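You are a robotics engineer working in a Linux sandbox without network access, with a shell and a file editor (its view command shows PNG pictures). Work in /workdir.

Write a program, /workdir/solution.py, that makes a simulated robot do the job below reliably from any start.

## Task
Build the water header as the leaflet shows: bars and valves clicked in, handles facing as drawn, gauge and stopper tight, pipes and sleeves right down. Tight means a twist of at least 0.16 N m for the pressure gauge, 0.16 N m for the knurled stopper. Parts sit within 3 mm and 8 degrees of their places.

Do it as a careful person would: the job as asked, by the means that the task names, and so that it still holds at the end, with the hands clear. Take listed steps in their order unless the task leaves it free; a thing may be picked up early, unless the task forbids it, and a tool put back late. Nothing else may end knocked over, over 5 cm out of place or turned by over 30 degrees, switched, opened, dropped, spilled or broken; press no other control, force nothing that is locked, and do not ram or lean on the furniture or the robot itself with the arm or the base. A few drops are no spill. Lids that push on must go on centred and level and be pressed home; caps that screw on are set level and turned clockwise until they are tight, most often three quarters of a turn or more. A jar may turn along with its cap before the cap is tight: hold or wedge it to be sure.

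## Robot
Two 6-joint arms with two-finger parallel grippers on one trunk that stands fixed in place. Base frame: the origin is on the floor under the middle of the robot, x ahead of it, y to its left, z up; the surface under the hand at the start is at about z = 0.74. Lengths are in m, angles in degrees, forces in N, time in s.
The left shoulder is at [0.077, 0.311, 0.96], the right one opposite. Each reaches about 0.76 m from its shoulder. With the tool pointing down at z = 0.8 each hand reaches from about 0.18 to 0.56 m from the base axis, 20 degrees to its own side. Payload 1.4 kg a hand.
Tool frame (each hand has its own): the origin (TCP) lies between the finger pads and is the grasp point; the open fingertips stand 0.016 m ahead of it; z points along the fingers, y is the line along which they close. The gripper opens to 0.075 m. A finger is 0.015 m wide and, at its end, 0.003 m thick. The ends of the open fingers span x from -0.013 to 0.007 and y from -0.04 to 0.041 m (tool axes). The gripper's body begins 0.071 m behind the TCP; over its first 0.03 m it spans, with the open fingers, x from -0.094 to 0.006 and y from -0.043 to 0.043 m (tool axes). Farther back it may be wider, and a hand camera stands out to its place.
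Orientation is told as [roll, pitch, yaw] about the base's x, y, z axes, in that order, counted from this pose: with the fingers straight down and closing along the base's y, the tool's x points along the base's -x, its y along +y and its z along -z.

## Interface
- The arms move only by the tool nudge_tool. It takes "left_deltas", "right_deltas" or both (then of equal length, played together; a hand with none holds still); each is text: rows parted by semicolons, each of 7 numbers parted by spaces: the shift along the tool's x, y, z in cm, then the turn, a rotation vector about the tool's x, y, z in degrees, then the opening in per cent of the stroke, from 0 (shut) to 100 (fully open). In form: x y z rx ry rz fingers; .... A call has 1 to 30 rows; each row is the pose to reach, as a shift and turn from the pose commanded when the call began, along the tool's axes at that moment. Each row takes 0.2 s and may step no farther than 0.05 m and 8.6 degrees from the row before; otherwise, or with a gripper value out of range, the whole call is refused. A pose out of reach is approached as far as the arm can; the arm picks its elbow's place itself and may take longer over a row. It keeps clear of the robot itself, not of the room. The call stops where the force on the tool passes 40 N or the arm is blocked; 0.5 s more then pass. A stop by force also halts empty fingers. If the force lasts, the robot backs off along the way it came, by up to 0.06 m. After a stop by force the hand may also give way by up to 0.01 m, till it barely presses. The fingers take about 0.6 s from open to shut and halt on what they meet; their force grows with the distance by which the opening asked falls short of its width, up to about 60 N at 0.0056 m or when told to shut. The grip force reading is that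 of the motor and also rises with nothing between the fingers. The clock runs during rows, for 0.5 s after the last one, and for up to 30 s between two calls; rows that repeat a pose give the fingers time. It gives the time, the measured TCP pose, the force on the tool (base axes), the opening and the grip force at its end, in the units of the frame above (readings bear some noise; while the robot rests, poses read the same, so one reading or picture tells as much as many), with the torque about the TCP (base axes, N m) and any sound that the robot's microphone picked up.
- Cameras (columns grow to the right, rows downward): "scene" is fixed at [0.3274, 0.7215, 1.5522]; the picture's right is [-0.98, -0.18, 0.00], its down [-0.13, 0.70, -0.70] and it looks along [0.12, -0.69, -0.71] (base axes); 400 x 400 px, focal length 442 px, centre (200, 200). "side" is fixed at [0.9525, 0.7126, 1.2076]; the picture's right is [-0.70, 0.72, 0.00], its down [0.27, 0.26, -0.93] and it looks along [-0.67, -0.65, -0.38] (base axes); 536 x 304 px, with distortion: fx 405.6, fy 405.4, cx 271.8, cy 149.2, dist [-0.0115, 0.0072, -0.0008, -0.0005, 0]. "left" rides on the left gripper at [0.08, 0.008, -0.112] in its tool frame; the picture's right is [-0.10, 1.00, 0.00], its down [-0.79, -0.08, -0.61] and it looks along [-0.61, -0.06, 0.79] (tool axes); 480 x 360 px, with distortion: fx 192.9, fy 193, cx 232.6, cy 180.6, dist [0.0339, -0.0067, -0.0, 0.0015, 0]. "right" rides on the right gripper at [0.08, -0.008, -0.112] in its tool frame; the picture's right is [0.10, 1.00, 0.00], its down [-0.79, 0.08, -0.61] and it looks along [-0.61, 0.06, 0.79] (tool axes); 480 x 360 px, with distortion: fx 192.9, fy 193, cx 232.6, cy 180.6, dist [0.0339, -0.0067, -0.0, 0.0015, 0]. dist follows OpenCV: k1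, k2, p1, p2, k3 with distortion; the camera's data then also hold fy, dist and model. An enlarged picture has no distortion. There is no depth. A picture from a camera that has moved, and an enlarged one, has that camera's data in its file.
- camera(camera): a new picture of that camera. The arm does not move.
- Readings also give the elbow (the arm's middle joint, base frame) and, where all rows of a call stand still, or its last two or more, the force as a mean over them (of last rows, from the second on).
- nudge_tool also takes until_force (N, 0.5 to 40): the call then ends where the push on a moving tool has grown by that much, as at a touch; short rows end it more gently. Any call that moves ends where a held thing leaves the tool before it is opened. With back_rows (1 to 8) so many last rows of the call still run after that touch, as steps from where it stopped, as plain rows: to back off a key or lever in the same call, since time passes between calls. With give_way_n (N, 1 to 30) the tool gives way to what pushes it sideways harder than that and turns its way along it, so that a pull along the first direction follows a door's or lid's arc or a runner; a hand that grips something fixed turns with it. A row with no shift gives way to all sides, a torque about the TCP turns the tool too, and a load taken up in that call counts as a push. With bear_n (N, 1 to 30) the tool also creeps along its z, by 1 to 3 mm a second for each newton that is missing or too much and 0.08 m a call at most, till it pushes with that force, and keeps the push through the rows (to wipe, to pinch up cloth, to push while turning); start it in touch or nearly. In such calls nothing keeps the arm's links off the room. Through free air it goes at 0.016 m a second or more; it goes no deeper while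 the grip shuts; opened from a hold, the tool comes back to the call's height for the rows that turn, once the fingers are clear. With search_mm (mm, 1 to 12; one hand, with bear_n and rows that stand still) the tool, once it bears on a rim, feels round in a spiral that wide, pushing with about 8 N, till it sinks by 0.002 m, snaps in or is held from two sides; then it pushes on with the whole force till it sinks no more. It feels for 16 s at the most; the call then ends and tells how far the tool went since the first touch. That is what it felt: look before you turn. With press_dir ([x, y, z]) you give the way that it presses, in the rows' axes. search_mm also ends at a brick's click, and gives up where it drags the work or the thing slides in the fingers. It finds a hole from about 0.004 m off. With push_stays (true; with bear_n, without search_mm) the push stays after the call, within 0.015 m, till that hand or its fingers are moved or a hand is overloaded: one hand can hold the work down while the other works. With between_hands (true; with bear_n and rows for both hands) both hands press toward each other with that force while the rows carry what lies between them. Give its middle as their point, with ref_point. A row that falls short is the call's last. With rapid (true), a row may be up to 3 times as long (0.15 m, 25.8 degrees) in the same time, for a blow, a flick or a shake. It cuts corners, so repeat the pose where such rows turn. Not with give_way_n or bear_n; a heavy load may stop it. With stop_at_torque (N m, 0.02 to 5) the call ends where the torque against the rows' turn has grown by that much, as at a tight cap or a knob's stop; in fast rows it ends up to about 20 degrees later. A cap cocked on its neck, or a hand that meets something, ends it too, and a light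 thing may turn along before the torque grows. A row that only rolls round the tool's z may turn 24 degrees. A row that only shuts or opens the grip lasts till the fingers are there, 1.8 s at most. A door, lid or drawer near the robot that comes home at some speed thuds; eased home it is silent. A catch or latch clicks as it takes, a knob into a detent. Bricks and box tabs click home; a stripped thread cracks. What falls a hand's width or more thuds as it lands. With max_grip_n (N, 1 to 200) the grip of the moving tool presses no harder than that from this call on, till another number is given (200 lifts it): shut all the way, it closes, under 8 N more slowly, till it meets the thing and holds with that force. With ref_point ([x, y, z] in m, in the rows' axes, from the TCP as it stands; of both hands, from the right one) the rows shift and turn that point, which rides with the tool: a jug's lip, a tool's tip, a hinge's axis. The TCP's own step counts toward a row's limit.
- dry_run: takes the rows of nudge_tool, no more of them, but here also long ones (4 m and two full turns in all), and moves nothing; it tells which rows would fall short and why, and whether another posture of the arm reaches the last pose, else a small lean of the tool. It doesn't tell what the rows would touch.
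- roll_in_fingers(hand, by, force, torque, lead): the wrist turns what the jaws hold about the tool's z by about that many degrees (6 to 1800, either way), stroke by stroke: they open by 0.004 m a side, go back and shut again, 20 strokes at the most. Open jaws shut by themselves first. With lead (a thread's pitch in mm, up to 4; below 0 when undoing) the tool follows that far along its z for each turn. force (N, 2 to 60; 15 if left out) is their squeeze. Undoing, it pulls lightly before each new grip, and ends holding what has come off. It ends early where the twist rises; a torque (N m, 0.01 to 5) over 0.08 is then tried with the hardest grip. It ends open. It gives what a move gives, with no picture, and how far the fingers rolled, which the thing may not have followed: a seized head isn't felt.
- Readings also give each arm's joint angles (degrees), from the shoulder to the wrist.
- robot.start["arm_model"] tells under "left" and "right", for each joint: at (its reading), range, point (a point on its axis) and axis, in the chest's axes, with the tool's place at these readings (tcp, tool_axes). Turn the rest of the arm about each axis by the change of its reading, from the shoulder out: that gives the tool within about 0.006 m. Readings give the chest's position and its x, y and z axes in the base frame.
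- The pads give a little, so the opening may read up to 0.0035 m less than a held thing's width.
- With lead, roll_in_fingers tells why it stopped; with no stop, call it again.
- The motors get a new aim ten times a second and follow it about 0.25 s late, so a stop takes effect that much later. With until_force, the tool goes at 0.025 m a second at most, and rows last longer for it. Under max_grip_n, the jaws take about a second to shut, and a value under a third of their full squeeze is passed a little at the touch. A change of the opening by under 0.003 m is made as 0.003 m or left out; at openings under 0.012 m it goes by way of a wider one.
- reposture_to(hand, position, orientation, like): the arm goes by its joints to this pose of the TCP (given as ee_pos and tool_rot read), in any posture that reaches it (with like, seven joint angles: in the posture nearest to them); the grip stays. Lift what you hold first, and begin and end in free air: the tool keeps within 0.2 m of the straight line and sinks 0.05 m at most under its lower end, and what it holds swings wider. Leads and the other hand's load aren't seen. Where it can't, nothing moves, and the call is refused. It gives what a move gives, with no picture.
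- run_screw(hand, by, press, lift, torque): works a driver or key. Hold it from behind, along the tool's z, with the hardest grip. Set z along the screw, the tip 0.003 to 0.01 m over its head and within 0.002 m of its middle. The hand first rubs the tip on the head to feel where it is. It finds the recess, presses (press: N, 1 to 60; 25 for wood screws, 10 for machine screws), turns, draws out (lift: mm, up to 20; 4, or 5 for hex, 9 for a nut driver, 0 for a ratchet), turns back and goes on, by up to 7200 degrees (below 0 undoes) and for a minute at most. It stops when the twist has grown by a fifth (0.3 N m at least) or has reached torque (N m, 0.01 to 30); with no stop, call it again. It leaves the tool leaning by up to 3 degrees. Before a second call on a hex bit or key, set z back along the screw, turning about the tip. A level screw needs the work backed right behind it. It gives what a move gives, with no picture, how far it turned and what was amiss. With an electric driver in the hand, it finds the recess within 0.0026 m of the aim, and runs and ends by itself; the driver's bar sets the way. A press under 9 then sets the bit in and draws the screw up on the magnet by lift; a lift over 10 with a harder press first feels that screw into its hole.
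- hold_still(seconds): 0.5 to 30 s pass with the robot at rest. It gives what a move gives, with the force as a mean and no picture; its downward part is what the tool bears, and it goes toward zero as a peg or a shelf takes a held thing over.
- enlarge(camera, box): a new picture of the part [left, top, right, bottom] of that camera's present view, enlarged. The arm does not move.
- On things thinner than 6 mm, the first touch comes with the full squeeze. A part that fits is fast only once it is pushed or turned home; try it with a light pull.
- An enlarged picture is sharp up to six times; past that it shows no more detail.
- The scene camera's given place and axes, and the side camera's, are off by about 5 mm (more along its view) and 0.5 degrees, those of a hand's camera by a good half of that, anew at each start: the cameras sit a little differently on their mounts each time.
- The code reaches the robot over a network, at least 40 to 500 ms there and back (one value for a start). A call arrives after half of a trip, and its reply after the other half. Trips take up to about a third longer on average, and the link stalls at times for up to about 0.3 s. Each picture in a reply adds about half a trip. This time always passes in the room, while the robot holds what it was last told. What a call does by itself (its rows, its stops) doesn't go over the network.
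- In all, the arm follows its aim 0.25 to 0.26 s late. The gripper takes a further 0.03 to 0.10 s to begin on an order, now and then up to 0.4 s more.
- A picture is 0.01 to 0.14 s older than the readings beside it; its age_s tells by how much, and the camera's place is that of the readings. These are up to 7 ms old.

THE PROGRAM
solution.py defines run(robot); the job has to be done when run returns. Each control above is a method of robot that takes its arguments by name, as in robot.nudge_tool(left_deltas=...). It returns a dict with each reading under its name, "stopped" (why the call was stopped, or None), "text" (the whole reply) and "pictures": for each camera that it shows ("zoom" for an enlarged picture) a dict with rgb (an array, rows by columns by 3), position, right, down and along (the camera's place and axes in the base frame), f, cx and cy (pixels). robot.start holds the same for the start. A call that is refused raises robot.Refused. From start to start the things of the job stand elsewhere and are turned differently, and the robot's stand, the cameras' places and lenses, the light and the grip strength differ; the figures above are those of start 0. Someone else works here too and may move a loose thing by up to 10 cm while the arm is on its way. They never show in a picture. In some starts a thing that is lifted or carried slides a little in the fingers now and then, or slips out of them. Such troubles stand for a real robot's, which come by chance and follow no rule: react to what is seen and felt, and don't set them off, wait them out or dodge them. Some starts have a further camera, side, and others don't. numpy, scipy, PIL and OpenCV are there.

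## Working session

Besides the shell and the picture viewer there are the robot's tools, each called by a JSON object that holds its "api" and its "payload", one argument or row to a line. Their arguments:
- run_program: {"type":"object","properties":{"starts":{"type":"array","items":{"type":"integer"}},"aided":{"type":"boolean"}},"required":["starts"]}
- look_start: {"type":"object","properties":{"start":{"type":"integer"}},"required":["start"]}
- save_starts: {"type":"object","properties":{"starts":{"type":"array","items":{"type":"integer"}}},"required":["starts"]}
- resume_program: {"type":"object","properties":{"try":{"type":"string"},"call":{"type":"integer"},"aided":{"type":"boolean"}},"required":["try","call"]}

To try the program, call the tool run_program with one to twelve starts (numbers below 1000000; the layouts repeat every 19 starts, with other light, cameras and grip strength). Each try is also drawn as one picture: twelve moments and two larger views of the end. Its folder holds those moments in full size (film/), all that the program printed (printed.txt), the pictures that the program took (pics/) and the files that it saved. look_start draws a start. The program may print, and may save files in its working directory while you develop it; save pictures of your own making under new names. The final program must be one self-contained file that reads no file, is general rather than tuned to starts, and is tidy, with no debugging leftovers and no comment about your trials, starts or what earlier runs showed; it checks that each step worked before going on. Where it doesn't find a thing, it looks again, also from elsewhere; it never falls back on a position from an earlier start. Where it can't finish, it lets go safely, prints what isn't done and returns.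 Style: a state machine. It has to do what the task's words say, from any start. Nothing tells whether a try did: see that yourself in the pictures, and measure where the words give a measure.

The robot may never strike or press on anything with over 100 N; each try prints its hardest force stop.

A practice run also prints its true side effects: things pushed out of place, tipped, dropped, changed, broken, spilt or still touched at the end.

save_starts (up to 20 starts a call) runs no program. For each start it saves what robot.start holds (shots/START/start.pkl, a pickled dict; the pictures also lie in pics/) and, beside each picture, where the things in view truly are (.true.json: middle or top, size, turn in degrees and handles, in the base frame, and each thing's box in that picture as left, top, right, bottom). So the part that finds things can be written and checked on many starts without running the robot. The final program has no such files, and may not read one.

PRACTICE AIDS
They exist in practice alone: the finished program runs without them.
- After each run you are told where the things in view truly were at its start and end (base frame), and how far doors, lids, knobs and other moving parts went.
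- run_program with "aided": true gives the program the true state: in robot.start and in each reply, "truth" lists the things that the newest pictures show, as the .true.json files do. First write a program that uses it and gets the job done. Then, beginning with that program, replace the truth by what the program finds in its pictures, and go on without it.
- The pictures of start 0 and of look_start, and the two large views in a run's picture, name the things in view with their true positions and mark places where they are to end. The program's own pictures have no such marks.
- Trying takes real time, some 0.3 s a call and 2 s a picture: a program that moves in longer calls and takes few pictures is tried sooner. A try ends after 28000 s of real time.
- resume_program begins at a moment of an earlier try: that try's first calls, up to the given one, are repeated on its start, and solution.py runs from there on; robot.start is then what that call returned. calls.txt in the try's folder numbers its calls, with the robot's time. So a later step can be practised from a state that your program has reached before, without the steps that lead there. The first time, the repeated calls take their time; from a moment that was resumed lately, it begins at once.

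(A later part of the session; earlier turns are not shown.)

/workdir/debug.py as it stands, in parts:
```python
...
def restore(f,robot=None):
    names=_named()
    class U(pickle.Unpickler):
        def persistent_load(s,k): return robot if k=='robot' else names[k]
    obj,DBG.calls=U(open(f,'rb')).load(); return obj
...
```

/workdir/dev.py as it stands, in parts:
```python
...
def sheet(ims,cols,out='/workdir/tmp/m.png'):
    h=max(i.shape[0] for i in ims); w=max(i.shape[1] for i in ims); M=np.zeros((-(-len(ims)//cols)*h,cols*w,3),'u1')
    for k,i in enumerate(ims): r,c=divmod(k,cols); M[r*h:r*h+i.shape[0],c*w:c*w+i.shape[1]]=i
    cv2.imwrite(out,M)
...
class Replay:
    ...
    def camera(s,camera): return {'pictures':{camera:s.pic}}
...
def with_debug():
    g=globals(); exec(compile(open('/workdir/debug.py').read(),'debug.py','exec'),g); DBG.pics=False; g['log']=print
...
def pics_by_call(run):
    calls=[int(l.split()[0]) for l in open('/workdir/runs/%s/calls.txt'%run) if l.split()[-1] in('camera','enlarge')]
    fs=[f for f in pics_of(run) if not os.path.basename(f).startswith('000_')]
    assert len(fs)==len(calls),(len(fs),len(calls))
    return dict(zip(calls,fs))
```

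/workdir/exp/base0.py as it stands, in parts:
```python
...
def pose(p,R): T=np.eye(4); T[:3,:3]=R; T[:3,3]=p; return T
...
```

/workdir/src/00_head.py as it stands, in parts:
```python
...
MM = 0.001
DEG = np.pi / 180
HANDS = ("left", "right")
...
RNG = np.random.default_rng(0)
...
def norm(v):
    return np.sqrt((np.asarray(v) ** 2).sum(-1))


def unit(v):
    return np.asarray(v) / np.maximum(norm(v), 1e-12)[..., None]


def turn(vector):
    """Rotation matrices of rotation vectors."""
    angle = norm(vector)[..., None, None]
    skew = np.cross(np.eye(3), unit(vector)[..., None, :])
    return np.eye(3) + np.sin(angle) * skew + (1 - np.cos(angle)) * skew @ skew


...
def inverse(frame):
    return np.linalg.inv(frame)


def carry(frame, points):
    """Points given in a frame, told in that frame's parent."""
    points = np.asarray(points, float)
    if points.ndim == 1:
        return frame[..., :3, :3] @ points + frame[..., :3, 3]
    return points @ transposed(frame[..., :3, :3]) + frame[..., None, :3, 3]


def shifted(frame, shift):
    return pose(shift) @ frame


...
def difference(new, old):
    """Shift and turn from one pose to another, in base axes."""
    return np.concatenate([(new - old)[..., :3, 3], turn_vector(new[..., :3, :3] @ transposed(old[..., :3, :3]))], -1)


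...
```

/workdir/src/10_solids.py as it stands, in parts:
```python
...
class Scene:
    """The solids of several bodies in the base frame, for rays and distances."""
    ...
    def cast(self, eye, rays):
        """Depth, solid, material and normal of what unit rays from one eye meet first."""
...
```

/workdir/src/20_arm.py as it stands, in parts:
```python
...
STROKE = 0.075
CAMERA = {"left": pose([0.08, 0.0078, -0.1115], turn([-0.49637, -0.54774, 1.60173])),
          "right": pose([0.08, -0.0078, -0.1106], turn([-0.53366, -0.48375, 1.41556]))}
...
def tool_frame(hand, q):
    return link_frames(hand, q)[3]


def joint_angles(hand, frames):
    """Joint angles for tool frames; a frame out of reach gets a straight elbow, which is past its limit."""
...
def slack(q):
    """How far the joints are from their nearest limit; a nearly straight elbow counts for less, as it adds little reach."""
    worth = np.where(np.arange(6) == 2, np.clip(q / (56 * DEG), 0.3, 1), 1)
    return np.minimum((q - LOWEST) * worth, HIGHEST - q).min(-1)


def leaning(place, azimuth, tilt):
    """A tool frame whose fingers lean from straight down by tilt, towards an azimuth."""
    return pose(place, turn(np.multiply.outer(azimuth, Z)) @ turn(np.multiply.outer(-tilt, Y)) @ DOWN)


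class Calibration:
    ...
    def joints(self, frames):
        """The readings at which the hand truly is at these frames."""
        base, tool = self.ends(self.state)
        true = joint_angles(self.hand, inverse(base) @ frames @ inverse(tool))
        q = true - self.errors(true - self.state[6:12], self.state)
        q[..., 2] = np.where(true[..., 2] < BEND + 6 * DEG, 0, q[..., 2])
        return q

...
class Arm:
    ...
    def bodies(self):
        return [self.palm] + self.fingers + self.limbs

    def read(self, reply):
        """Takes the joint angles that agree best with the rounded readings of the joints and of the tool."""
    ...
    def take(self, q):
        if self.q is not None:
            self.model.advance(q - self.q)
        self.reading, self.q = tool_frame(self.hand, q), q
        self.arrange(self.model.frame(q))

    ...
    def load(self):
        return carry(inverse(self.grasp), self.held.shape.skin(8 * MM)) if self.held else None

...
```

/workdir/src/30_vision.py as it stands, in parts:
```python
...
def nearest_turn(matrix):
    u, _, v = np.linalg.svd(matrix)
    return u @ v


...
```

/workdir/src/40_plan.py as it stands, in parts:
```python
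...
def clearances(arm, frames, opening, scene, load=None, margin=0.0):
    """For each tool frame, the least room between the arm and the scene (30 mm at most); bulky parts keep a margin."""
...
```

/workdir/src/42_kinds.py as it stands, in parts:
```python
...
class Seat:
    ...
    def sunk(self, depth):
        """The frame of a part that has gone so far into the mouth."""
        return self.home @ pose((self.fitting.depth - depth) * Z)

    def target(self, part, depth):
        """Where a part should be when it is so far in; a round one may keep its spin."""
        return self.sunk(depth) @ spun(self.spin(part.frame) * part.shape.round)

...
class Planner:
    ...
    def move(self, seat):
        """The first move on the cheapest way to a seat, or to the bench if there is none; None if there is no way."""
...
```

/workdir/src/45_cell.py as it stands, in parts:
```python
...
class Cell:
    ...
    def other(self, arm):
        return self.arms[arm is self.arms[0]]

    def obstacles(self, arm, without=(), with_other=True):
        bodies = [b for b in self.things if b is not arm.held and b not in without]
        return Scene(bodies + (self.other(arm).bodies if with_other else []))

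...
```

```bash
cd /workdir && cat > tmp/a.py <<'E'
exec(open('/workdir/dev.py').read())
for run in ('046_start42','046_start51','046_start56','046_start50'):
    P=pics_by_call(run); tr={}
    with open('runs/%s/trace.pkl'%run,'rb') as f:
        while True:
            try: x=pickle.load(f); tr[x['n']]=x
            except EOFError: break
    T={int(l.split()[0]):float(l.split()[1]) for l in open('runs/%s/calls.txt'%run)}
    rec={h:[] for h in HANDS}; last={}
    for n in sorted(T):
        if n in tr: last[tr[n]['hand']]=tr[n]; k=0
        elif n in P:
            c=json.load(open(P[n][:-4]+'.json')); F=pose(c['position'],nearest_turn(np.c_[c['right'],c['down'],c['along']]))
            for h,x in last.items():
                R=tool_frame(h,x['q1'])
                if norm((R@CAMERA[h]-F)[:3,3])<.02 and all(m in P for m in range(x['n']+1,n)): rec[h].append((n,T[n]-T[x['n']],x['q1'],F,x['who'],n-x['n']))
    for h in HANDS:
        M=np.array([inverse(tool_frame(h,q))@F for _,_,q,F,_,_ in rec[h]]); d=np.median(difference(M,CAMERA[h]),0); G=pose(CAMERA[h][:3,3]+d[:3],turn(d[3:])@CAMERA[h][:3,:3])
        for k in(1,2):
            for who in('follow','tap'):
                D=np.array([(joint_angles(h,F@inverse(G))-q)/DEG for _,t,q,F,w,kk in rec[h] if kk==k and w==who])
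                if len(D)>5: print(run[4:],h,k,who,len(D),'rms',np.sqrt((D**2).mean(0)),'max',abs(D).max(0))
E
python tmp/a.py
```

```text
start42 left 1 follow 172 rms [0.06 0.07 0.18 0.12 0.08 0.1 ] max [0.26 0.33 1.34 0.43 0.34 0.39]
start42 left 1 tap 90 rms [0.03 0.03 0.05 0.05 0.04 0.03] max [0.08 0.07 0.11 0.1  0.15 0.07]
start42 left 2 follow 34 rms [0.07 0.09 0.21 0.18 0.12 0.1 ] max [0.27 0.3  0.67 0.39 0.32 0.25]
start42 right 1 follow 121 rms [0.07 0.11 0.18 0.16 0.08 0.14] max [0.23 0.33 0.64 0.68 0.38 0.52]
start42 right 2 follow 51 rms [0.07 0.14 0.25 0.21 0.06 0.09] max [0.23 0.34 0.81 0.52 0.21 0.4 ]
start42 right 2 tap 9 rms [0.02 0.08 0.16 0.07 0.04 0.04] max [0.03 0.14 0.28 0.15 0.07 0.07]
start51 left 1 follow 124 rms [0.06 0.08 0.15 0.11 0.04 0.09] max [0.32 0.31 0.55 0.39 0.14 0.39]
start51 left 1 tap 31 rms [0.03 0.05 0.08 0.05 0.04 0.03] max [0.06 0.14 0.22 0.12 0.09 0.07]
start51 left 2 follow 38 rms [0.05 0.09 0.15 0.18 0.06 0.12] max [0.2  0.31 0.55 0.43 0.16 0.52]
start51 right 1 follow 94 rms [0.05 0.08 0.13 0.1  0.05 0.08] max [0.14 0.21 0.4  0.3  0.14 0.28]
start51 right 2 follow 48 rms [0.04 0.09 0.17 0.2  0.06 0.08] max [0.12 0.24 0.46 0.55 0.26 0.27]
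start51 right 2 tap 18 rms [0.03 0.06 0.13 0.08 0.04 0.04] max [0.08 0.12 0.25 0.17 0.07 0.08]
start56 left 1 follow 129 rms [0.03 0.12 0.21 0.13 0.06 0.06] max [0.08 0.53 1.1  0.54 0.2  0.25]
start56 left 1 tap 31 rms [0.02 0.05 0.09 0.06 0.03 0.03] max [0.07 0.12 0.24 0.19 0.08 0.07]
start56 left 2 follow 40 rms [0.03 0.14 0.28 0.26 0.09 0.07] max [0.06 0.54 1.15 0.88 0.33 0.29]
start56 right 1 follow 92 rms [0.05 0.1  0.14 0.11 0.05 0.07] max [0.31 0.37 0.81 0.43 0.27 0.22]
start56 right 2 follow 46 rms [0.07 0.1  0.15 0.19 0.06 0.06] max [0.31 0.29 0.37 0.54 0.27 0.24]
start56 right 2 tap 45 rms [0.02 0.08 0.13 0.05 0.03 0.04] max [0.05 0.16 0.29 0.12 0.06 0.08]
start50 left 1 follow 118 rms [0.04 0.06 0.11 0.14 0.06 0.09] max [0.1  0.16 0.3  0.49 0.23 0.46]
start50 left 1 tap 24 rms [0.03 0.06 0.09 0.04 0.02 0.03] max [0.06 0.15 0.22 0.07 0.05 0.06]
start50 left 2 follow 37 rms [0.04 0.07 0.12 0.18 0.08 0.11] max [0.1  0.22 0.33 0.42 0.3  0.56]
start50 right 1 follow 94 rms [0.07 0.11 0.14 0.18 0.06 0.1 ] max [0.23 0.39 0.37 0.52 0.2  0.34]
start50 right 2 follow 48 rms [0.07 0.13 0.21 0.21 0.06 0.08] max [0.23 0.39 0.63 0.6  0.24 0.26]
start50 right 2 tap 43 rms [0.02 0.11 0.16 0.05 0.03 0.03] max [0.06 0.19 0.26 0.11 0.08 0.06]
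```

```bash
cd /workdir && cp -r src bak/046b 2>/dev/null; cat ed.py; ./P 046_start57 0 900 250 | grep -v "swing\|lane\|close_in\|right_up\|shove\|stroke\|watch\|examine True\|call " | sed -e 's/sleeve([^)]*)[0-9]* //g; s/\(red\|blue\) pipe([^)]*)[0-9]* //g' | cut -c1-330 | sed -n '1,200p' | grep -v "track\|clasp\|approach" | head -70
```

```text
def sub(f,a,b,n=1):
    f='/workdir/'+f; s=open(f).read(); assert a in s,(f,a); open(f,'w').write(s.replace(a,b) if n==0 else s.replace(a,b,n))
def between(f,a,b,new):
    f='/workdir/'+f; s=open(f).read(); i=s.index(a); j=s.index(b,i+1) if b else len(s); open(f,'w').write(s[:i]+new+s[j:])
0 CALIBRATE
11 mount left [0.5 -2.5 0.6] mm [-0.4 -0.2 0.2] deg
23 mount right [-0.3 0.9 -1.5] mm [-0.4 0. -0.3] deg
24 SURVEY
66 parts hot bar(416 191 770 t92)32 cold bar(247 236 765 t85)38 gauge(555 -325 763 t0)50 red valve(414 -417 780 
66 PICK hot bar(416 191 770 t92) left cost 9.4 w24 at [392.7 179.2 774. ] az 21 tilt 52 -> at [302.4 10.9 786.1] az -150 tilt 40 bench risk 2.2
87 PICK hot bar(299 15 761 t0) right cost 2.3 w24 at [297.4 7. 785.3] az 60 tilt 30 -> at [549.9 -14.5 827.4] az 28 tilt 30 seat risk 0.8
122 FASTEN
136 PICK cold bar(247 236 764 t87) left cost 7.6 w24 at [241. 267.6 771.8] az -167 tilt 20 -> at [309.2 -91.4 784.7] az -132 tilt 51 bench risk 0.8
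161 PICK cold bar(295 -65 761 t0) right cost 0.2 w24 at [307.4 -92. 786.9] az 60 tilt 10 -> at [459.7 -35.1 809.1] az 28 tilt 10 seat risk 0.1
188 FASTEN
196 PICK stopper(493 -427 760 t1) right cost 3.2 w29 at [486.6 -425. 776.9] az -16 tilt 30 -> at [549.5 -80.9 845.3] az 44 tilt 30 seat risk 1.6
228 FASTEN
324 PICK gauge(555 -324 762 t0) right cost 1.1 w47 at [550.8 -324.3 775.8] az -0 tilt 25 -> at [457.1 -101.4 828.1] az 43 tilt 25 seat risk 0.6
328 *** SETBACK the gauge doesn't show where it should
328 SURVEY
369 parts blue valve(427 -318 778 t0)42 blue valve(420 -367 779 t0)38 blue valve(486 -192 759 t84)34 red valve(4
369 SURVEY
407 parts red valve(414 -417 779 t0)46 blue valve(427 -318 778 t0)37 blue valve(420 -367 779 t0)35 blue valve(48
407 INSPECT gauge(245 -653 762 t26) q 0.21
417 parts red valve(414 -418 778 t0)46 blue valve(427 -318 778 t0)37 blue valve(420 -368 778 t0)35 blue valve(48
417 SURVEY
458 parts red valve(414 -418 778 t0)46 red valve(355 -512 760 t78)45 blue valve(420 -368 778 t0)40 blue valve(42
458 INSPECT gauge(636 -337 762 t178) q 0.35
468 parts red valve(414 -418 778 t0)46 red valve(355 -512 760 t78)45 blue valve(420 -368 778 t0)40 blue valve(42
468 PICK gauge(637 -335 762 t179) right cost 6.1 w47 at [629.5 -333. 760.6] az -15 tilt 30 -> at [342.8 -5.3 760.6] az 45 tilt 30 rough risk 3.1
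480 FETCH
486 INSPECT gauge(349 2 761 t179) q 0.39
497 parts red valve(413 -417 777 t0)46 red valve(355 -512 760 t78)45 blue valve(420 -367 778 t0)40 blue valve(42
497 PICK gauge(347 2 761 t180) right cost 3.9 w47 at [346.6 1.4 762.5] az 131 tilt 0 -> at [347.9 -0.9 762.4] az 131 tilt 0 rough risk 2.0
512 FETCH
518 INSPECT gauge(348 -1 761 t180) q 0.50
527 parts red valve(413 -417 777 t0)46 red valve(355 -512 760 t78)45 blue valve(420 -367 778 t0)40 blue valve(42
527 PICK gauge(347 -2 762 t179) right cost 3.9 w47 at [346.5 -2.9 762.7] az 159 tilt 0 -> at [348.1 -0.2 762.6] az 159 tilt 0 rough risk 1.9
537 FETCH
543 INSPECT gauge(349 -0 760 t179) q 0.36
552 parts red valve(413 -417 777 t0)46 red valve(355 -512 760 t78)45 blue valve(420 -367 778 t0)40 blue valve(42
552 PICK gauge(348 -1 762 t178) right cost 3.9 w47 at [348.1 -1.1 762.9] az -56 tilt 0 -> at [303.4 -159.9 762.9] az -82 tilt 0 rough risk 2.0
565 FETCH
571 INSPECT gauge(301 -160 761 t179) q 0.40
577 parts red valve(413 -417 777 t0)46 red valve(355 -512 760 t78)45 blue valve(420 -367 778 t0)40 blue valve(42
577 PICK gauge(300 -160 762 t179) right cost 4.0 w47 at [298.7 -160.8 762.6] az -59 tilt 0 -> at [302.5 -160.3 762.4] az -59 tilt 0 rough risk 2.0
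586 FETCH
592 INSPECT gauge(302 -160 761 t179) q 0.48
601 parts red valve(413 -418 778 t0)46 red valve(355 -512 760 t78)45 blue valve(420 -368 778 t0)40 blue valve(42
601 PICK red valve(413 -418 778 t0) right cost 1.5 w24 at [413.8 -418.8 785.2] az 7 tilt 40 -> at [552.9 37.2 851.6] az 13 tilt 40 seat risk 0.5
637 FASTEN
648 INSPECT red valve(355 -512 760 t78) q 0.45
658 parts blue valve(420 -368 778 t0)40 blue valve(427 -318 778 t0)43 blue valve(485 -192 759 t82)38 sleeve(344 
658 PICK red valve(355 -513 760 t78) right cost 11.0 w11 at [337.2 -485.2 767.6] az -19 tilt 38 -> at [257.1 -234.4 807.1] az -75 tilt 50 bench risk 3.1
681 PICK red valve(258 -237 774 t1) left cost 1.6 w24 at [257.9 -238. 781.4] az -94 tilt 39 -> at [551. -11.3 851.8] az -2 tilt 40 seat risk 0.4
724 FASTEN
735 PICK blue valve(427 -318 778 t0) right cost 1.1 w24 at [427.9 -318.2 786.3] az -8 tilt 30 -> at [461.8 66.5 832.4] az -2 tilt 30 seat risk 0.2
772 FASTEN
783 PICK blue valve(420 -368 778 t0) right cost 0.6 w24 at [421.6 -369. 787.1] az 7 tilt 20 -> at [460.6 15.5 833. ] az 13 tilt 20 seat risk 0.2
827 FASTEN
838 INSPECT blue valve(485 -193 759 t82) q 0.38
848 parts sleeve(365 -259 763 t2)3
848 PICK blue valve(485 -192 760 t81) right cost 18.3 w24 at [487.7 -182. 765.1] az 146 tilt 18 -> at [258.6 115.3 761.5] az 180 tilt 0 bench risk 4.8
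865 *** SETBACK the fingers didn't close on the blue valve as they should
865 SURVEY
```

```bash
cd /workdir && cat > tmp/a.py <<'E'
exec(open('/workdir/dev.py').read())
P=pics_by_call('046_start57')
ns=[n for n in P if n in(327,328) or 459<n<469 or 487<n<498]
print(ns)
ims=[]
for n in [327,328]+[n for n in ns if 'zoom' in P[n] and n>400]:
    im=cv2.resize(cv2.imread(P[n]),(360,270)); cv2.putText(im,str(n),(3,14),0,.5,(255,255,0)); ims.append(im)
sheet(ims[:8],4)
E
python tmp/a.py; cat runs/046_start57/printed.txt | tail -20
```

```text
[327, 328, 461, 462, 464, 465, 467, 468, 490, 491, 493, 494, 496, 497]
setback: the gauge doesn't show where it should
setback: the fingers didn't close on the blue valve as they should
setback: the fingers didn't close on the blue valve as they should
not done: gauge
```

View /workdir/tmp/m.png

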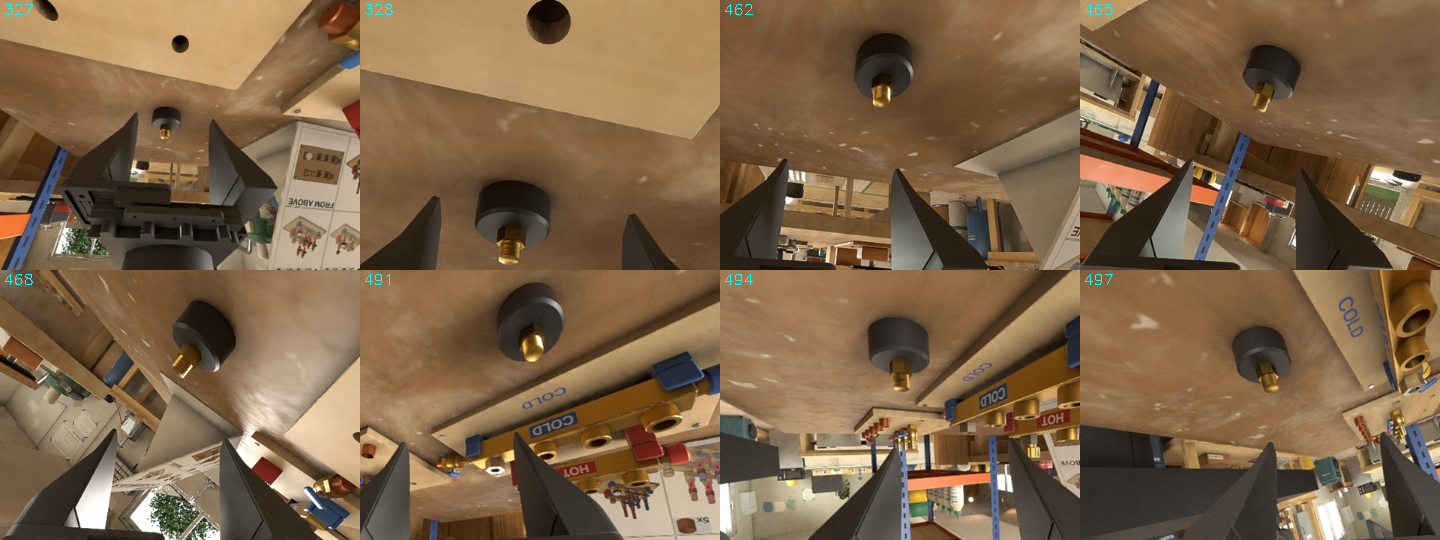

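```bash
cd /workdir && for r in runs/04[3456]_*; do grep -n -B7 "didn't close\|don't get round" $r/log.txt | grep -v "lane\|SURVEY\|CHOOSE" | sed -e 's/^[0-9]*[-:]//; s/\[\([0-9]*\) [0-9]*s r[0-9]*\]/\1/' | grep "PICK\|close_in\|call\|SETBACK\|approach" | tr -s ' ' | cut -c1-200 | sed "s/^/${r:5:3}_${r:14} /"; done
```

```text
043_41 244 PICK red valve(430 -404 778 t0) right cost 1.5 w24 at [ 431. -405.8 785.3] az 6 tilt 45 -> at [551.1 85.8 851.3] az 14 tilt 45 seat
043_41 255 approach off [-1. 3.1 -0.8] mm [1. 0.2 1.5] deg part moved [ 2.2 -1.5 -0. ] mm [-1.5 0.7 -1.8] deg
043_41 260 *** SETBACK the fingers didn't close on the red valve as they should
043_41 489 PICK red valve(437 -399 779 t0) right cost 2.9 w24 at [ 434.4 -400.7 785.7] az -59 tilt 45 -> at [551.7 84.7 850.9] az 29 tilt 45 seat
043_41 499 approach off [2.9 1.2 0.6] mm [ 0.3 -1.2 -0.6] deg part moved [ 0.3 -2.7 -1.3] mm [ 0.5 0.7 -3.7] deg
043_41 504 *** SETBACK the fingers didn't close on the red valve as they should
043_43 234 PICK red valve(494 -323 778 t0) right cost 1.5 w24 at [ 494.7 -324.3 784.9] az 14 tilt 45 -> at [553.9 89.6 851.2] az 14 tilt 46 seat
043_43 245 approach off [0.2 3. 0.3] mm [ 1.1 -0.3 1.3] deg part moved [ 1.8 -1.1 0.1] mm [-0.6 0.9 -1.9] deg
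043_43 250 *** SETBACK the fingers didn't close on the red valve as they should
043_43 1159 PICK sleeve(427 -411 749 t89) right cost 8.8 w19 at [ 426.3 -401.2 757.4] az -85 tilt 29 -> at [467. 9.5 928.1] az 102 tilt 60 seat
043_43 1169 approach off [ 2. 4.7 14.6] mm [1.3 0.2 1.2] deg part moved [0.8 2.7 0.9] mm [-0.1 -0. -0.6] deg
043_43 1174 *** SETBACK the fingers didn't close on the sleeve as they should
044_39 222 close_in False [-6.2 -0.1 22.5] mm [-0.3 1.8 0.5] deg
044_39 231 close_in False [-2.9 0.7 22. ] mm [-0.3 0.9 0.4] deg
044_39 232 *** SETBACK the fingers don't get round the cold bar
044_46 775 PICK red valve(588 -435 757 t90) right cost 24.8 w16 at [ 583.4 -405.2 763.1] az -32 tilt 20 -> at [ 312.2 -235.9 763.6] az 90 tilt 10 bench
044_46 785 close_in True [-2.9 -2.8 1.1] mm [-0.2 1.1 0.1] deg
044_46 785 approach off [-2.9 -2.8 1.1] mm [-0.2 1.1 0.1] deg part moved [ 0.7 1.4 -1.1] mm [-0.8 -2.5 0.2] deg
044_46 790 *** SETBACK the fingers didn't close on the red valve as they should
045_49 288 PICK stopper(479 -309 770 t78) right cost 7.7 w29 at [ 466.2 -321.3 777.4] az 46 tilt 49 -> at [ 258.9 -157.4 773. ] az -135 tilt 30 bench risk 2.3
045_49 294 close_in True [ 0.1 -0.2 1.1] mm [-3. -0.1 -0.3] deg
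045_49 294 approach off [ 0.1 -0.2 1.1] mm [-3. -0.1 -0.3] deg part moved [-0.5 0.6 0.5] mm [ 3. -0.5 1.9] deg
045_49 299 *** SETBACK the fingers didn't close on the stopper as they should
045_53 679 close_in False [2.9 0.5 3.9] mm [-2.7 -0. -1.1] deg
045_53 687 close_in False [-0.6 -0.5 6.3] mm [-3.1 -2.5 -0.4] deg
045_53 696 close_in False [ 0.3 -0.5 17.1] mm [-3.5 -1. 0.4] deg
045_53 697 *** SETBACK the fingers don't get round the red valve
046_48 539 PICK red valve(586 -544 753 t90) right cost 25.2 w11 at [ 603.4 -531.2 762.9] az -26 tilt 25 -> at [ 321.8 -189.5 763.7] az -11 tilt 31 bench risk 5.7
046_48 549 close_in True [ 1.6 -0.7 3.5] mm [ 1.4 -0. 0.4] deg
046_48 549 approach off [ 1.6 -0.7 3.5] mm [ 1.4 -0. 0.4] deg part moved [0.9 0.3 1.3] mm [0.8 2.2 0.1] deg
046_48 554 *** SETBACK the fingers didn't close on the red valve as they should
046_48 607 PICK red valve(596 -549 754 t90) right cost 10.6 w24 at [ 601.8 -546.5 763. ] az 15 tilt 40 -> at [309.4 -42. 763. ] az 45 tilt 40 rough risk 5.5
046_48 616 close_in True [0.7 0.1 0.4] mm [ 0. -0.7 -0.1] deg
046_48 616 approach off [0.7 0.1 0.4] mm [ 0. -0.7 -0.1] deg part moved [0.4 1.3 0.1] mm [-0.6 0.1 0.1] deg
046_48 621 *** SETBACK the fingers didn't close on the red valve as they should
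046_48 674 PICK red valve(591 -551 753 t90) right cost 25.0 w16 at [ 559.8 -567.6 761.7] az 9 tilt 31 -> at [ 342. -161.7 762.7] az 66 tilt 33 bench risk 5.1
046_48 682 close_in True [0.4 1. 0.4] mm [-0.2 0.2 0.4] deg
046_48 682 approach off [0.4 1. 0.4] mm [-0.2 0.2 0.4] deg part moved [ 2. 0.4 -0.7] mm [ 0.5 0.6 -0.1] deg
046_48 687 *** SETBACK the fingers didn't close on the red valve as they should
046_57 848 PICK blue valve(485 -192 760 t81) right cost 18.3 w24 at [ 487.7 -182. 765.1] az 146 tilt 18 -> at [258.6 115.3 761.5] az 180 tilt 0 bench risk 4.8
046_57 860 close_in True [ 0.8 -0.4 2.7] mm [ 1.8 -0.1 0.5] deg
046_57 860 approach off [ 0.8 -0.4 2.7] mm [ 1.8 -0.1 0.5] deg part moved [ 0.4 0.3 -1.3] mm [ 0.2 -1.4 0.1] deg
046_57 865 *** SETBACK the fingers didn't close on the blue valve as they should
046_57 918 PICK blue valve(486 -192 760 t82) right cost 19.7 w24 at [ 487.3 -186.6 763.7] az 125 tilt 24 -> at [283.7 -45.6 761. ] az 120 tilt 10 bench risk 5.8
046_57 928 close_in True [ 1.9 -0.6 1.5] mm [ 2.4 0.2 -0.9] deg
046_57 928 approach off [ 1.9 -0.6 1.5] mm [ 2.4 0.2 -0.9] deg part moved [ 0.1 -0.8 -0.2] mm [-0.6 -0.7 0.7] deg
046_57 933 *** SETBACK the fingers didn't close on the blue valve as they should
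```

```bash
cd /workdir && l() { ls runs/$1/fit | awk -F_ -v n=$2 '$1<=n' | tail -1; }; F=""; for x in "046_start48 549" "046_start48 616" "046_start48 682" "046_start57 860" "046_start57 928" "044_start46 785"; do set -- $x; F="$F runs/$1/fit/$(l $1 $2)"; done; ./M 3 0.9 $F && echo ok; ./P 046_start48 688 800 200 | grep "PICK\|clasp\|INSPECT\|SETB\|track"|head -20; ./P 046_start57 934 1100 200 | grep "PICK\|clasp\|INSPECT\|SETB"
```

```text
ok
730 INSPECT red valve(591 -552 753 t90) q 0.23
740 PICK red valve(591 -551 753 t90) right cost 27.8 w16 at [559.5 -567.4 761.5] az 8 tilt 31 -> at [342. -161.7 762.7] az 66 tilt 33 bench risk 8.0
744 track red valve sup 0.57 seen 255 [1.1 0.5 -1.1] mm [0.5 -2. -0.2] deg
746 track red valve sup 0.51 seen 201 [0.2 0.4 -0.1] mm [0.2 -0.2 -0. ] deg
750 clasp width 14.8 want 15.8
752 track red valve sup 0.44 seen 98 in hand [-1.8 -0. -0.5] mm [0.4 -0.7 -1.3] deg
756 track red valve sup 0.40 seen 109 in hand [-1.7 0. -0.7] mm [0.2 -0.7 -1.2] deg
763 track red valve sup 0.50 seen 236 [0.2 -1.1 0.8] mm [-1.5 -0.1 0.2] deg
763 INSPECT red valve(338 -128 753 t90) q 0.47
772 PICK red valve(338 -127 753 t90) right cost 12.0 w11 at [342.5 -97.6 760.6] az -77 tilt 31 -> at [342.2 -8.4 803. ] az 75 tilt 60 bench risk 4.8
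776 track red valve sup 0.71 seen 188 [0.1 -0.2 0.2] mm [-0.7 1.5 -0. ] deg
778 track red valve sup 0.72 seen 198 [0. -0.1 -0.1] mm [-0.2 0.3 0. ] deg
781 clasp width 10.5 want 11.2
783 track red valve sup 0.70 seen 197 in hand [1. -0.7 1. ] mm [-0.2 0.9 -1.1] deg
786 track red valve sup 0.60 seen 196 in hand [1. -0.6 1.5] mm [-0.5 1.3 -1.3] deg
793 track red valve sup 0.52 seen 229 [0.4 1.2 0.1] mm [-0.1 0.1 1.8] deg
793 PICK red valve(341 2 774 t0) right cost 0.7 w24 at [342.4 1.1 782.6] az 16 tilt 25 -> at [547.4 -60.6 852.9] az 13 tilt 25 seat risk 0.3
797 track red valve sup 0.74 seen 217 [0.3 0.1 0.2] mm [0. 0.1 -0. ] deg
800 track red valve sup 0.76 seen 229 [0.4 -0.1 -0.4] mm [-0. -0.2 0. ] deg
976 INSPECT blue valve(485 -192 760 t83) q 0.38
986 PICK blue valve(486 -192 760 t82) right cost 5.3 w24 at [485.8 -180.8 765.2] az -111 tilt 0 -> at [285.1 34.6 765.2] az 178 tilt 0 rough risk 3.8
994 clasp width 22.2 want 23.8
1001 INSPECT blue valve(280 26 759 t82) q 0.50
1012 PICK blue valve(282 27 757 t91) left cost 10.4 w24 at [287.5 38.2 760.7] az -120 tilt 31 -> at [342.5 -73.9 786. ] az -45 tilt 60 bench risk 4.6
1022 clasp width 22.6 want 23.8
1035 PICK blue valve(346 -83 774 t0) right cost 0.8 w24 at [346.8 -84.2 783.1] az -16 tilt 20 -> at [458.8 -34.6 833.3] az 13 tilt 20 seat risk 0.4
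1046 clasp width 22.6 want 23.8
1077 PICK red pipe(487 238 795 t1) left cost 1.5 w16 at [484.2 236.8 792.6] az 16 tilt 35 -> at [555.1 40.4 895.3] az -33 tilt 35 seat risk 1.0
1087 clasp width 14.8 want 15.8
```

View /workdir/tmp/m.png

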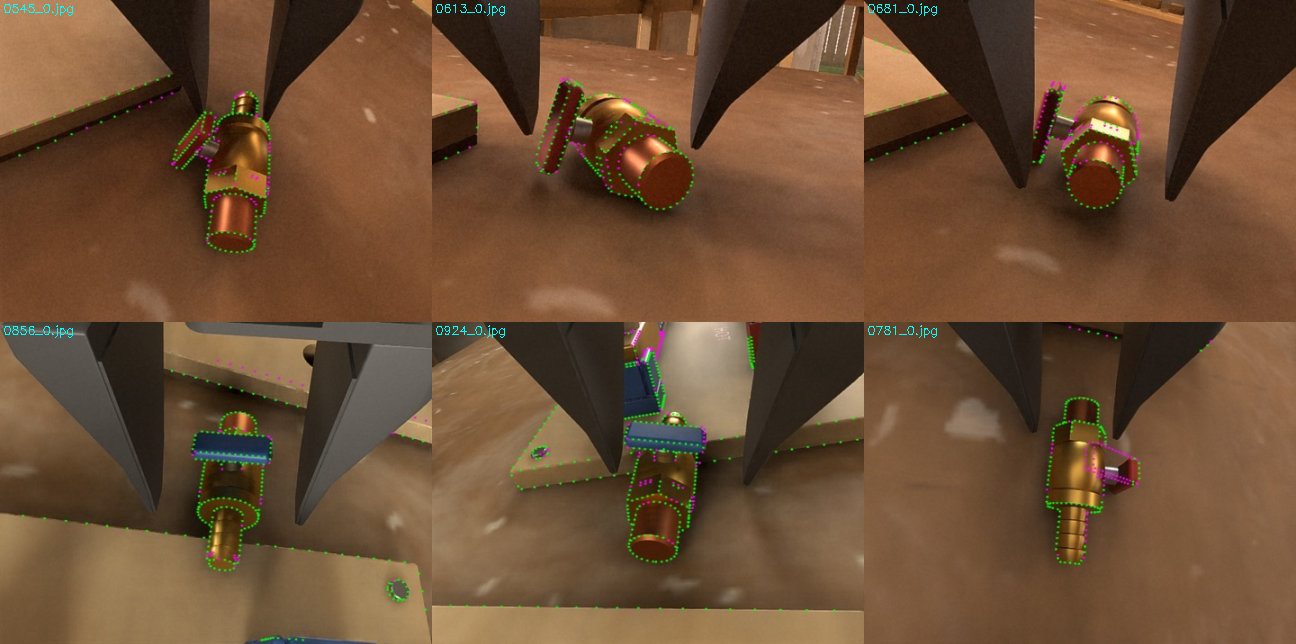

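```bash
cd /workdir && for r in runs/04[3456]_*; do echo "${r:5:3}_${r:14}: $(grep SETBACK $r/log.txt | sed -e 's/\[\([0-9]*\) [0-9]*s r[0-9]*\] \*\*\* SETBACK the/\1/; s/ where it should//; s/ as they should//; s/fingers didn.t close on the/noclose/' | cut -c1-60 | tr '\n' ';' | cut -c1-420)"; done
```

```text
043_40: 602 blue valve doesn't show;
043_41: 260 noclose red valve;442 red valve doesn't go into its seat;504 noclose red valve;
043_43: 143 cold bar has slipped from the hand;250 noclose red valve;436 red valve doesn't show;1174 noclose sleeve;
043_93: 511 red valve has slipped from the hand;
044_39: 232 fingers don't get round the cold bar;
044_46: 383 stopper is no longer between the fingers;658 right arm was stopped on its way;790 noclose red valve;
044_52: 1202 sleeve doesn't show;1260 left arm was stopped on its way;
044_62: 
045_44: 112 hot bar doesn't show;
045_49: 237 stopper has slipped from the hand;299 noclose stopper;1093 blue valve doesn't show;1147 sleeve doesn't show;1200 sleeve doesn't show;1276 sleeve doesn't show;1316 right arm was stopped on its way;1342 right arm was stopped on its way;
045_53: 214 cold bar has slipped from the hand;697 fingers don't get round the red valve;
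045_58: 139 hot bar doesn't show;
046_42: 1083 blue pipe isn't in its seat;1133 blue pipe isn't in its seat;1363 blue pipe isn't in its seat;1417 blue pipe isn't in its seat;2251 blue pipe doesn't go into its seat;
046_45: 194 cold bar doesn't show;256 cold bar doesn't show;315 right hand finds no place to look from;
046_48: 144 cold bar doesn't show;554 noclose red valve;621 noclose red valve;687 noclose red valve;
046_50: 507 red valve doesn't show;1288 sleeve doesn't go into its seat;
046_51: 113 hot bar has slid too far in the fingers;248 right hand finds no place to look from;
046_54: 1278 right arm was stopped on its way;1345 right arm was stopped on its way;
046_56: 79 hot bar has slipped from the hand;105 right arm was stopped on its way;1332 sleeve doesn't go into its seat;
046_57: 328 gauge doesn't show;865 noclose blue valve;933 noclose blue valve;
```

```bash
cd /workdir && ./P 046_start45 256 330 170 | grep -v "lane\|close_in\|parts" | tail -12; ./P 046_start51 220 260 170 | grep -v "lane\|close_in\|parts"| tail -9; ./P 046_start54 1255 1280 300 | tail -5;  ./P 046_start54 1330 1346 300 | tail -4; ./P 046_start56 100 106 300; ./TR 046_start54 1276 1279 | cut -c1-150;  ./TR 046_start54 1343 1346 | cut -c1-150; ./TR 046_start56 104 105 | cut -c1-150
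```

```text
256 track cold bar sup 0.14 seen 1052 [0. 0. 0.] mm [0. 0. 0.] deg
256 *** SETBACK the cold bar doesn't show where it should
256 SURVEY
299 PICK cold bar(329 229 762 t1) left cost 1.8 w24 at [329.9 257.5 788.7] az -135 tilt 20 -> at [461. 14.7 809.6] az 45 tilt 20 seat risk 0.3
304 track cold bar sup 0.74 seen 983 [0.7 -0.1 -0.4] mm [0.1 -0.5 -0.1] deg
306 track cold bar sup 0.74 seen 953 [-0.5 -0.1 0.1] mm [0.2 0.6 0.2] deg
307 approach off [-0.5 0.1 0.1] mm [-1.4 -1. -0.8] deg part moved [1.9 -1.2 -1.2] mm [0.1 -0.3 0. ] deg
309 clasp width 23.4 want 24.1
311 track cold bar sup 0.78 seen 1024 in hand [-2.1 -0.6 0. ] mm [0.9 -2.6 -0.1] deg
315 track cold bar sup 0.74 seen 1056 in hand [-3.6 -0.2 1.7] mm [-0. -5.4 -0.1] deg
315 *** SETBACK the right hand finds no place to look from
323 SURVEY
231 PICK cold bar(332 -172 761 t1) left cost 2.1 w24 at [332.1 -143.2 787.6] az -133 tilt 19 -> at [462.2 17.8 809.6] az 45 tilt 20 seat risk 0.7
236 track cold bar sup 0.70 seen 959 [-0.5 0.3 -0. ] mm [-0. 1. 0.] deg
238 track cold bar sup 0.71 seen 918 [-0.3 0.1 0.4] mm [0.2 0.7 0.1] deg
240 approach off [1.1 0.6 0.2] mm [0.7 -1.5 -0.3] deg part moved [-0.8 0.3 0.3] mm [0.3 1.6 0.2] deg
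242 clasp width 23.4 want 24.1
244 track cold bar sup 0.66 seen 1055 in hand [1.8 -1. 0.1] mm [1.6 -0.8 0.9] deg
248 track cold bar sup 0.68 seen 1060 in hand [1.8 -1. 0.4] mm [1.9 -0.8 0.8] deg
248 *** SETBACK the right hand finds no place to look from
256 SURVEY
1271 clasp width 18.9 want 19.1
1273 track sleeve sup 0.65 seen 132 in hand [-1.1 0.1 0.4] mm [0. -1.4 -0. ] deg
1276 track sleeve sup 0.48 seen 132 in hand [-1.6 0.1 1.6] mm [-0.4 -0.3 0.2] deg
1278 call nudge_tool right {} F [1.3, 0.9, 1.2] w 0.0455 | right hand out of reach, approached as far as the arm can: row 15 (row 15: joint 4 at its end (1 is at the shoulder); short by 0.045 m and 8.0 degrees)
1278 *** SETBACK the right arm was stopped on its way
1340 track sleeve sup 0.49 seen 131 in hand [0.7 -0. -0. ] mm [0.2 0.5 -0.1] deg
1343 track sleeve sup 0.61 seen 131 in hand [0.4 -0.1 0.6] mm [0.4 1.4 -0.3] deg
1345 call nudge_tool right {} F [-0.5, 0.2, 3.2] w 0.075 | right hand out of reach, approached as far as the arm can: row 26 (row 26: the arm can't take that pose from this posture; short by 0.011 m and 2.0 degrees)
1345 *** SETBACK the right arm was stopped on its way
105 call nudge_tool right {} F [0.4, -0.1, -2.8] w 0.0749 | right hand out of reach, approached as far as the arm can: row 12 (row 12: the arm can't take that pose from this posture; short by 0.016 m and 2.0 degrees)
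105 *** SETBACK the right arm was stopped on its way
105 SURVEY
1278 r follo pk                               |mv 20.62 -23.85 -59.29  2.77 33.60 -0.12 |lag 45.0 64.7  0.6 -30.8 -44.9 23.2 right hand out of reach, 
1345 r follo pk                               |mv 11.73 -47.58 -13.51 -40.76 -9.72 27.77 |lag 58.9 76.5 -16.3 -6.7  7.7 -12.6 right hand out of reach,
105 r follo pk                               |mv -13.11 -41.17 -28.02  1.36 10.02 -24.30 |lag 74.0 66.3 -7.9 -0.9 -10.9 35.1 right hand out of reach, 
```

```bash
cd /workdir && cat > tmp/a.py <<'E'
exec(open('/workdir/dev.py').read())
np.set_printoptions(precision=0)
for run,n,row in (('046_start54',1278,15),('046_start54',1345,26),('046_start56',105,12)):
    with open('runs/%s/trace.pkl'%run,'rb') as f:
        while True:
            x=pickle.load(f)
            if x['n']==n: break
    A=x['aims']; print(run,len(A),'q0',x['q0']/DEG,'q1',x['q1']/DEG,'goal',A[-1]/DEG)
    T=tool_frame('right',A); print(' first',A[0]/DEG,A[1]/DEG)
    d=abs(A-x['q1']).max(1); i=d.argmin()
    for k in range(max(i-1,0),min(i+4,len(A))): print('  ',k,A[k]/DEG,(T[k,:3,3]/MM))
    print('  min',A.min(0)/DEG,'max',A.max(0)/DEG)
E
python tmp/a.py; python - <<'E'
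import pickle
s=pickle.load(open('/workdir/shots/0/start.pkl','rb'))
print([ (j['at'],j['range']) for j in s['arm_model']['right']['joints']] if 'joints' in s['arm_model']['right'] else s['arm_model']['right'].keys())
E
```

```text
046_start54 39 q0 [-34.   1.  99.  76.   1. -11.] q1 [-14. -23.  40.  78.  35. -11.] goal [ 31.  41.  40.  48. -10.  12.]
 first [-34.   3.  95.  79.   1. -11.] [-34.   2.  93.  81.   1. -11.]
   15 [-30. -30.  29.  73.  22. -11.] [  68. -387. 1461.]
   16 [-27. -22.  29.  72.  19. -10.] [ 138. -409. 1457.]
   17 [-24. -20.  29.  71.  17.  -9.] [ 166. -409. 1457.]
   18 [-21. -16.  29.  71.  16.  -8.] [ 206. -410. 1452.]
   19 [-18. -12.  28.  70.  14.  -7.] [ 245. -407. 1444.]
  min [-34. -30.  27.  48. -12. -13.] max [31. 47. 95. 87. 22. 12.]
046_start54 34 q0 [-34.   0.  99.  76.   1. -11.] q1 [-23. -47.  85.  35.  -9.  17.] goal [36. 29. 69. 28. -1.  4.]
 first [-34.   3.  95.  79.   1. -11.] [-34.   2.  93.  81.   1. -11.]
   12 [-18. -40.  86.  42.  -3.  12.] [ 277. -354. 1346.]
   13 [-17. -44.  86.  38.  -3.  14.] [ 253. -338. 1377.]
   14 [-15. -48.  85.  34.  -3.  16.] [ 223. -322. 1407.]
   15 [-14. -52.  85.  30.  -4.  18.] [ 189. -306. 1433.]
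   16 [-10. -43.  84.  32.  -2.  16.] [ 254. -318. 1411.]
  min [-34. -52.  65.  28.  -4. -11.] max [36. 29. 95. 83.  1. 18.]
046_start56 32 q0 [-33.   3.  97.  77.   0.  -9.] q1 [-46. -38.  69.  78.  10. -33.] goal [28. 29. 61. 78. -0.  2.]
 first [-33.   3.  97.  77.   0.  -9.] [-32.  -1.  94.  78.   3. -11.]
   6 [-30. -16.  82.  79.  14. -18.] [ 246. -467. 1154.]
   7 [-29. -21.  79.  79.  17. -20.] [ 229. -465. 1190.]
   8 [-28. -25.  76.  80.  20. -22.] [ 206. -460. 1225.]
   9 [-28. -29.  72.  80.  23. -24.] [ 179. -453. 1257.]
   10 [-27. -34.  69.  80.  26. -26.] [ 147. -444. 1286.]
  min [-33. -45.  60.  77.  -0. -31.] max [28. 29. 97. 81. 33.  2.]
dict_keys(['at', 'range', 'point', 'axis', 'slides', 'tcp', 'tool_axes'])
```

```bash
cd /workdir && cat > tmp/a.py <<'E'
exec(open('/workdir/dev.py').read()); with_debug()
for run,ck,n in (('046_start45','0311_ENTER',312),('046_start51','0244_ENTER',246)):
    job=restore('runs/%s/ck/%s.pkl'%(run,ck)); move=job.move; seat=job.seat; A=move.arm; part=A.held
    A.take(A.model.joints(seat.sunk(-.03)@A.grasp)); self=job
    ghosts=A.ghosts(seat.target(part,min(seat.fitting.depth,.02))@A.grasp); arm=job.other(A); point=seat.sunk(0)[:3,3]; through=(part,seat.carrier); eyes=[A.eye]; span=(.17,.36)
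    for rep in range(3):
        count, scene, others = 4000, self.obstacles(arm), Scene(self.other(arm).bodies + list(ghosts))
        frames = leaning(0 * Z, RNG.uniform(-np.pi, np.pi, count), RNG.uniform(0, 88, count) * DEG)
        frames = frames @ pose(axes=turn(np.outer(RNG.normal(size=count) * 35 * DEG, Z)))
        rays = unit(np.c_[RNG.uniform(-0.35, -0.15, count), RNG.uniform(-0.3, 0.3, count), np.ones(count)])
        rays, ranges = (frames[:, :3, :3] @ rays[..., None])[..., 0], RNG.uniform(*span, count)
        frames = shifted(frames, point - rays * ranges[:, None] - carry(frames, arm.camera[:3, 3]))
        q = arm.model.joints(frames)
        costs = ranges / 0.15 + 0.3 * abs(q[:, 4:]).sum(1) + 5 * np.clip(rays[:, 2] + 0.38, 0, 1)
        for eye in eyes: costs += 3 / len(eyes) * (1 - abs(np.cross(rays, unit((point - eye) * [1, 1, 0]))[:, 2]))
        order = np.argsort(costs); a=(slack(q[order]) > 8 * DEG).sum()
        order = order[slack(q[order]) > 8 * DEG][:400]
        order = order[clearances(arm, frames[order], STROKE, others, margin=0.03) > 0.029]; b=len(order)
        screens = self.obstacles(arm, through); res=[]
        for i in order[clearances(arm, frames[order], STROKE, scene) > 0.025]:
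            eye = point - rays[i] * ranges[i]
            depths,solid = screens.cast(eye, unit(point + 6 * MM * np.vstack([np.eye(3), -np.eye(3)]) - eye))[:2]
            res.append(((depths > ranges[i] - 0.02).sum(),screens.bodies[screens.owner[solid[depths.argmin()]]].name))
        import collections; print(run,a,b,len(res),collections.Counter(res))
E
python tmp/a.py
```

```text
046_start45 932 0 0 Counter()
046_start45 975 0 0 Counter()
046_start45 943 0 0 Counter()
046_start51 961 0 0 Counter()
046_start51 965 0 0 Counter()
046_start51 967 0 0 Counter()
```

```bash
cd /workdir && sed -i 's/8 \* DEG\]\[:400\]/8 * DEG]/; s/span=(.17,.36)/span=(.17,.42)/; s/^            res.append(((depths > ranges\[i\] - 0.02).sum(),/            res.append((int((depths > ranges[i] - 0.02).sum()),round(ranges[i],1),round(float(rays[i,2]),1),/' tmp/a.py && python tmp/a.py | sed 's/np.float64//g' | cut -c1-700
```

```text
046_start45 852 60 12 Counter({(6, (0.4), -0.3, 'bench'): 3, (6, (0.4), -0.1, 'pipe tray'): 3, (6, (0.4), -0.4, 'bench'): 1, (6, (0.4), -0.5, 'bench'): 1, (6, (0.3), -0.2, 'bench'): 1, (6, (0.4), -0.2, 'bench'): 1, (6, (0.4), -0.2, 'pipe tray'): 1, (6, (0.4), -0.1, 'red pipe'): 1})
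046_start45 895 55 19 Counter({(6, (0.4), -0.3, 'bench'): 7, (6, (0.4), -0.2, 'pipe tray'): 5, (6, (0.4), -0.2, 'bench'): 2, (6, (0.4), -0.1, 'pipe tray'): 2, (6, (0.4), -0.1, 'blue pipe'): 2, (6, (0.4), -0.1, 'bench'): 1})
046_start45 853 56 13 Counter({(6, (0.4), -0.4, 'bench'): 5, (6, (0.4), -0.1, 'pipe tray'): 2, (6, (0.4), -0.3, 'bench'): 1, (6, (0.4), -0.5, 'bench'): 1, (6, (0.4), -0.2, 'pipe tray'): 1, (6, (0.3), -0.1, 'hot bar'): 1, (6, (0.3), -0.1, 'red pipe'): 1, (6, (0.4), -0.1, 'red pipe'): 1})
046_start51 882 81 25 Counter({(6, (0.4), -0.3, 'bench'): 9, (6, (0.4), -0.4, 'bench'): 5, (6, (0.4), -0.5, 'bench'): 3, (6, (0.4), -0.2, 'pipe tray'): 2, (6, (0.4), -0.2, 'bench'): 2, (6, (0.3), -0.2, 'bench'): 1, (6, (0.3), -0.1, 'bench'): 1, (6, (0.4), -0.1, 'pipe tray'): 1, (6, (0.4), -0.0, 'red pipe'): 1})
046_start51 860 74 27 Counter({(6, (0.4), -0.4, 'bench'): 7, (6, (0.4), -0.3, 'bench'): 5, (6, (0.4), -0.5, 'bench'): 4, (6, (0.4), -0.2, 'bench'): 4, (6, (0.4), -0.1, 'pipe tray'): 2, (6, (0.3), -0.2, 'bench'): 1, (6, (0.4), -0.1, 'red pipe'): 1, (6, (0.4), -0.2, 'pipe tray'): 1, (6, (0.3), -0.1, 'bench'): 1, (6, (0.4), -0.0, 'limb'): 1})
046_start51 875 62 16 Counter({(6, (0.4), -0.3, 'bench'): 4, (6, (0.4), -0.4, 'bench'): 3, (6, (0.4), -0.2, 'bench'): 3, (6, (0.4), -0.5, 'bench'): 2, (6, (0.4), -0.1, 'pipe tray'): 2, (6, (0.4), -0.2, 'pipe tray'): 1, (6, (0.4), -0.0, 'red pipe'): 1})
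```

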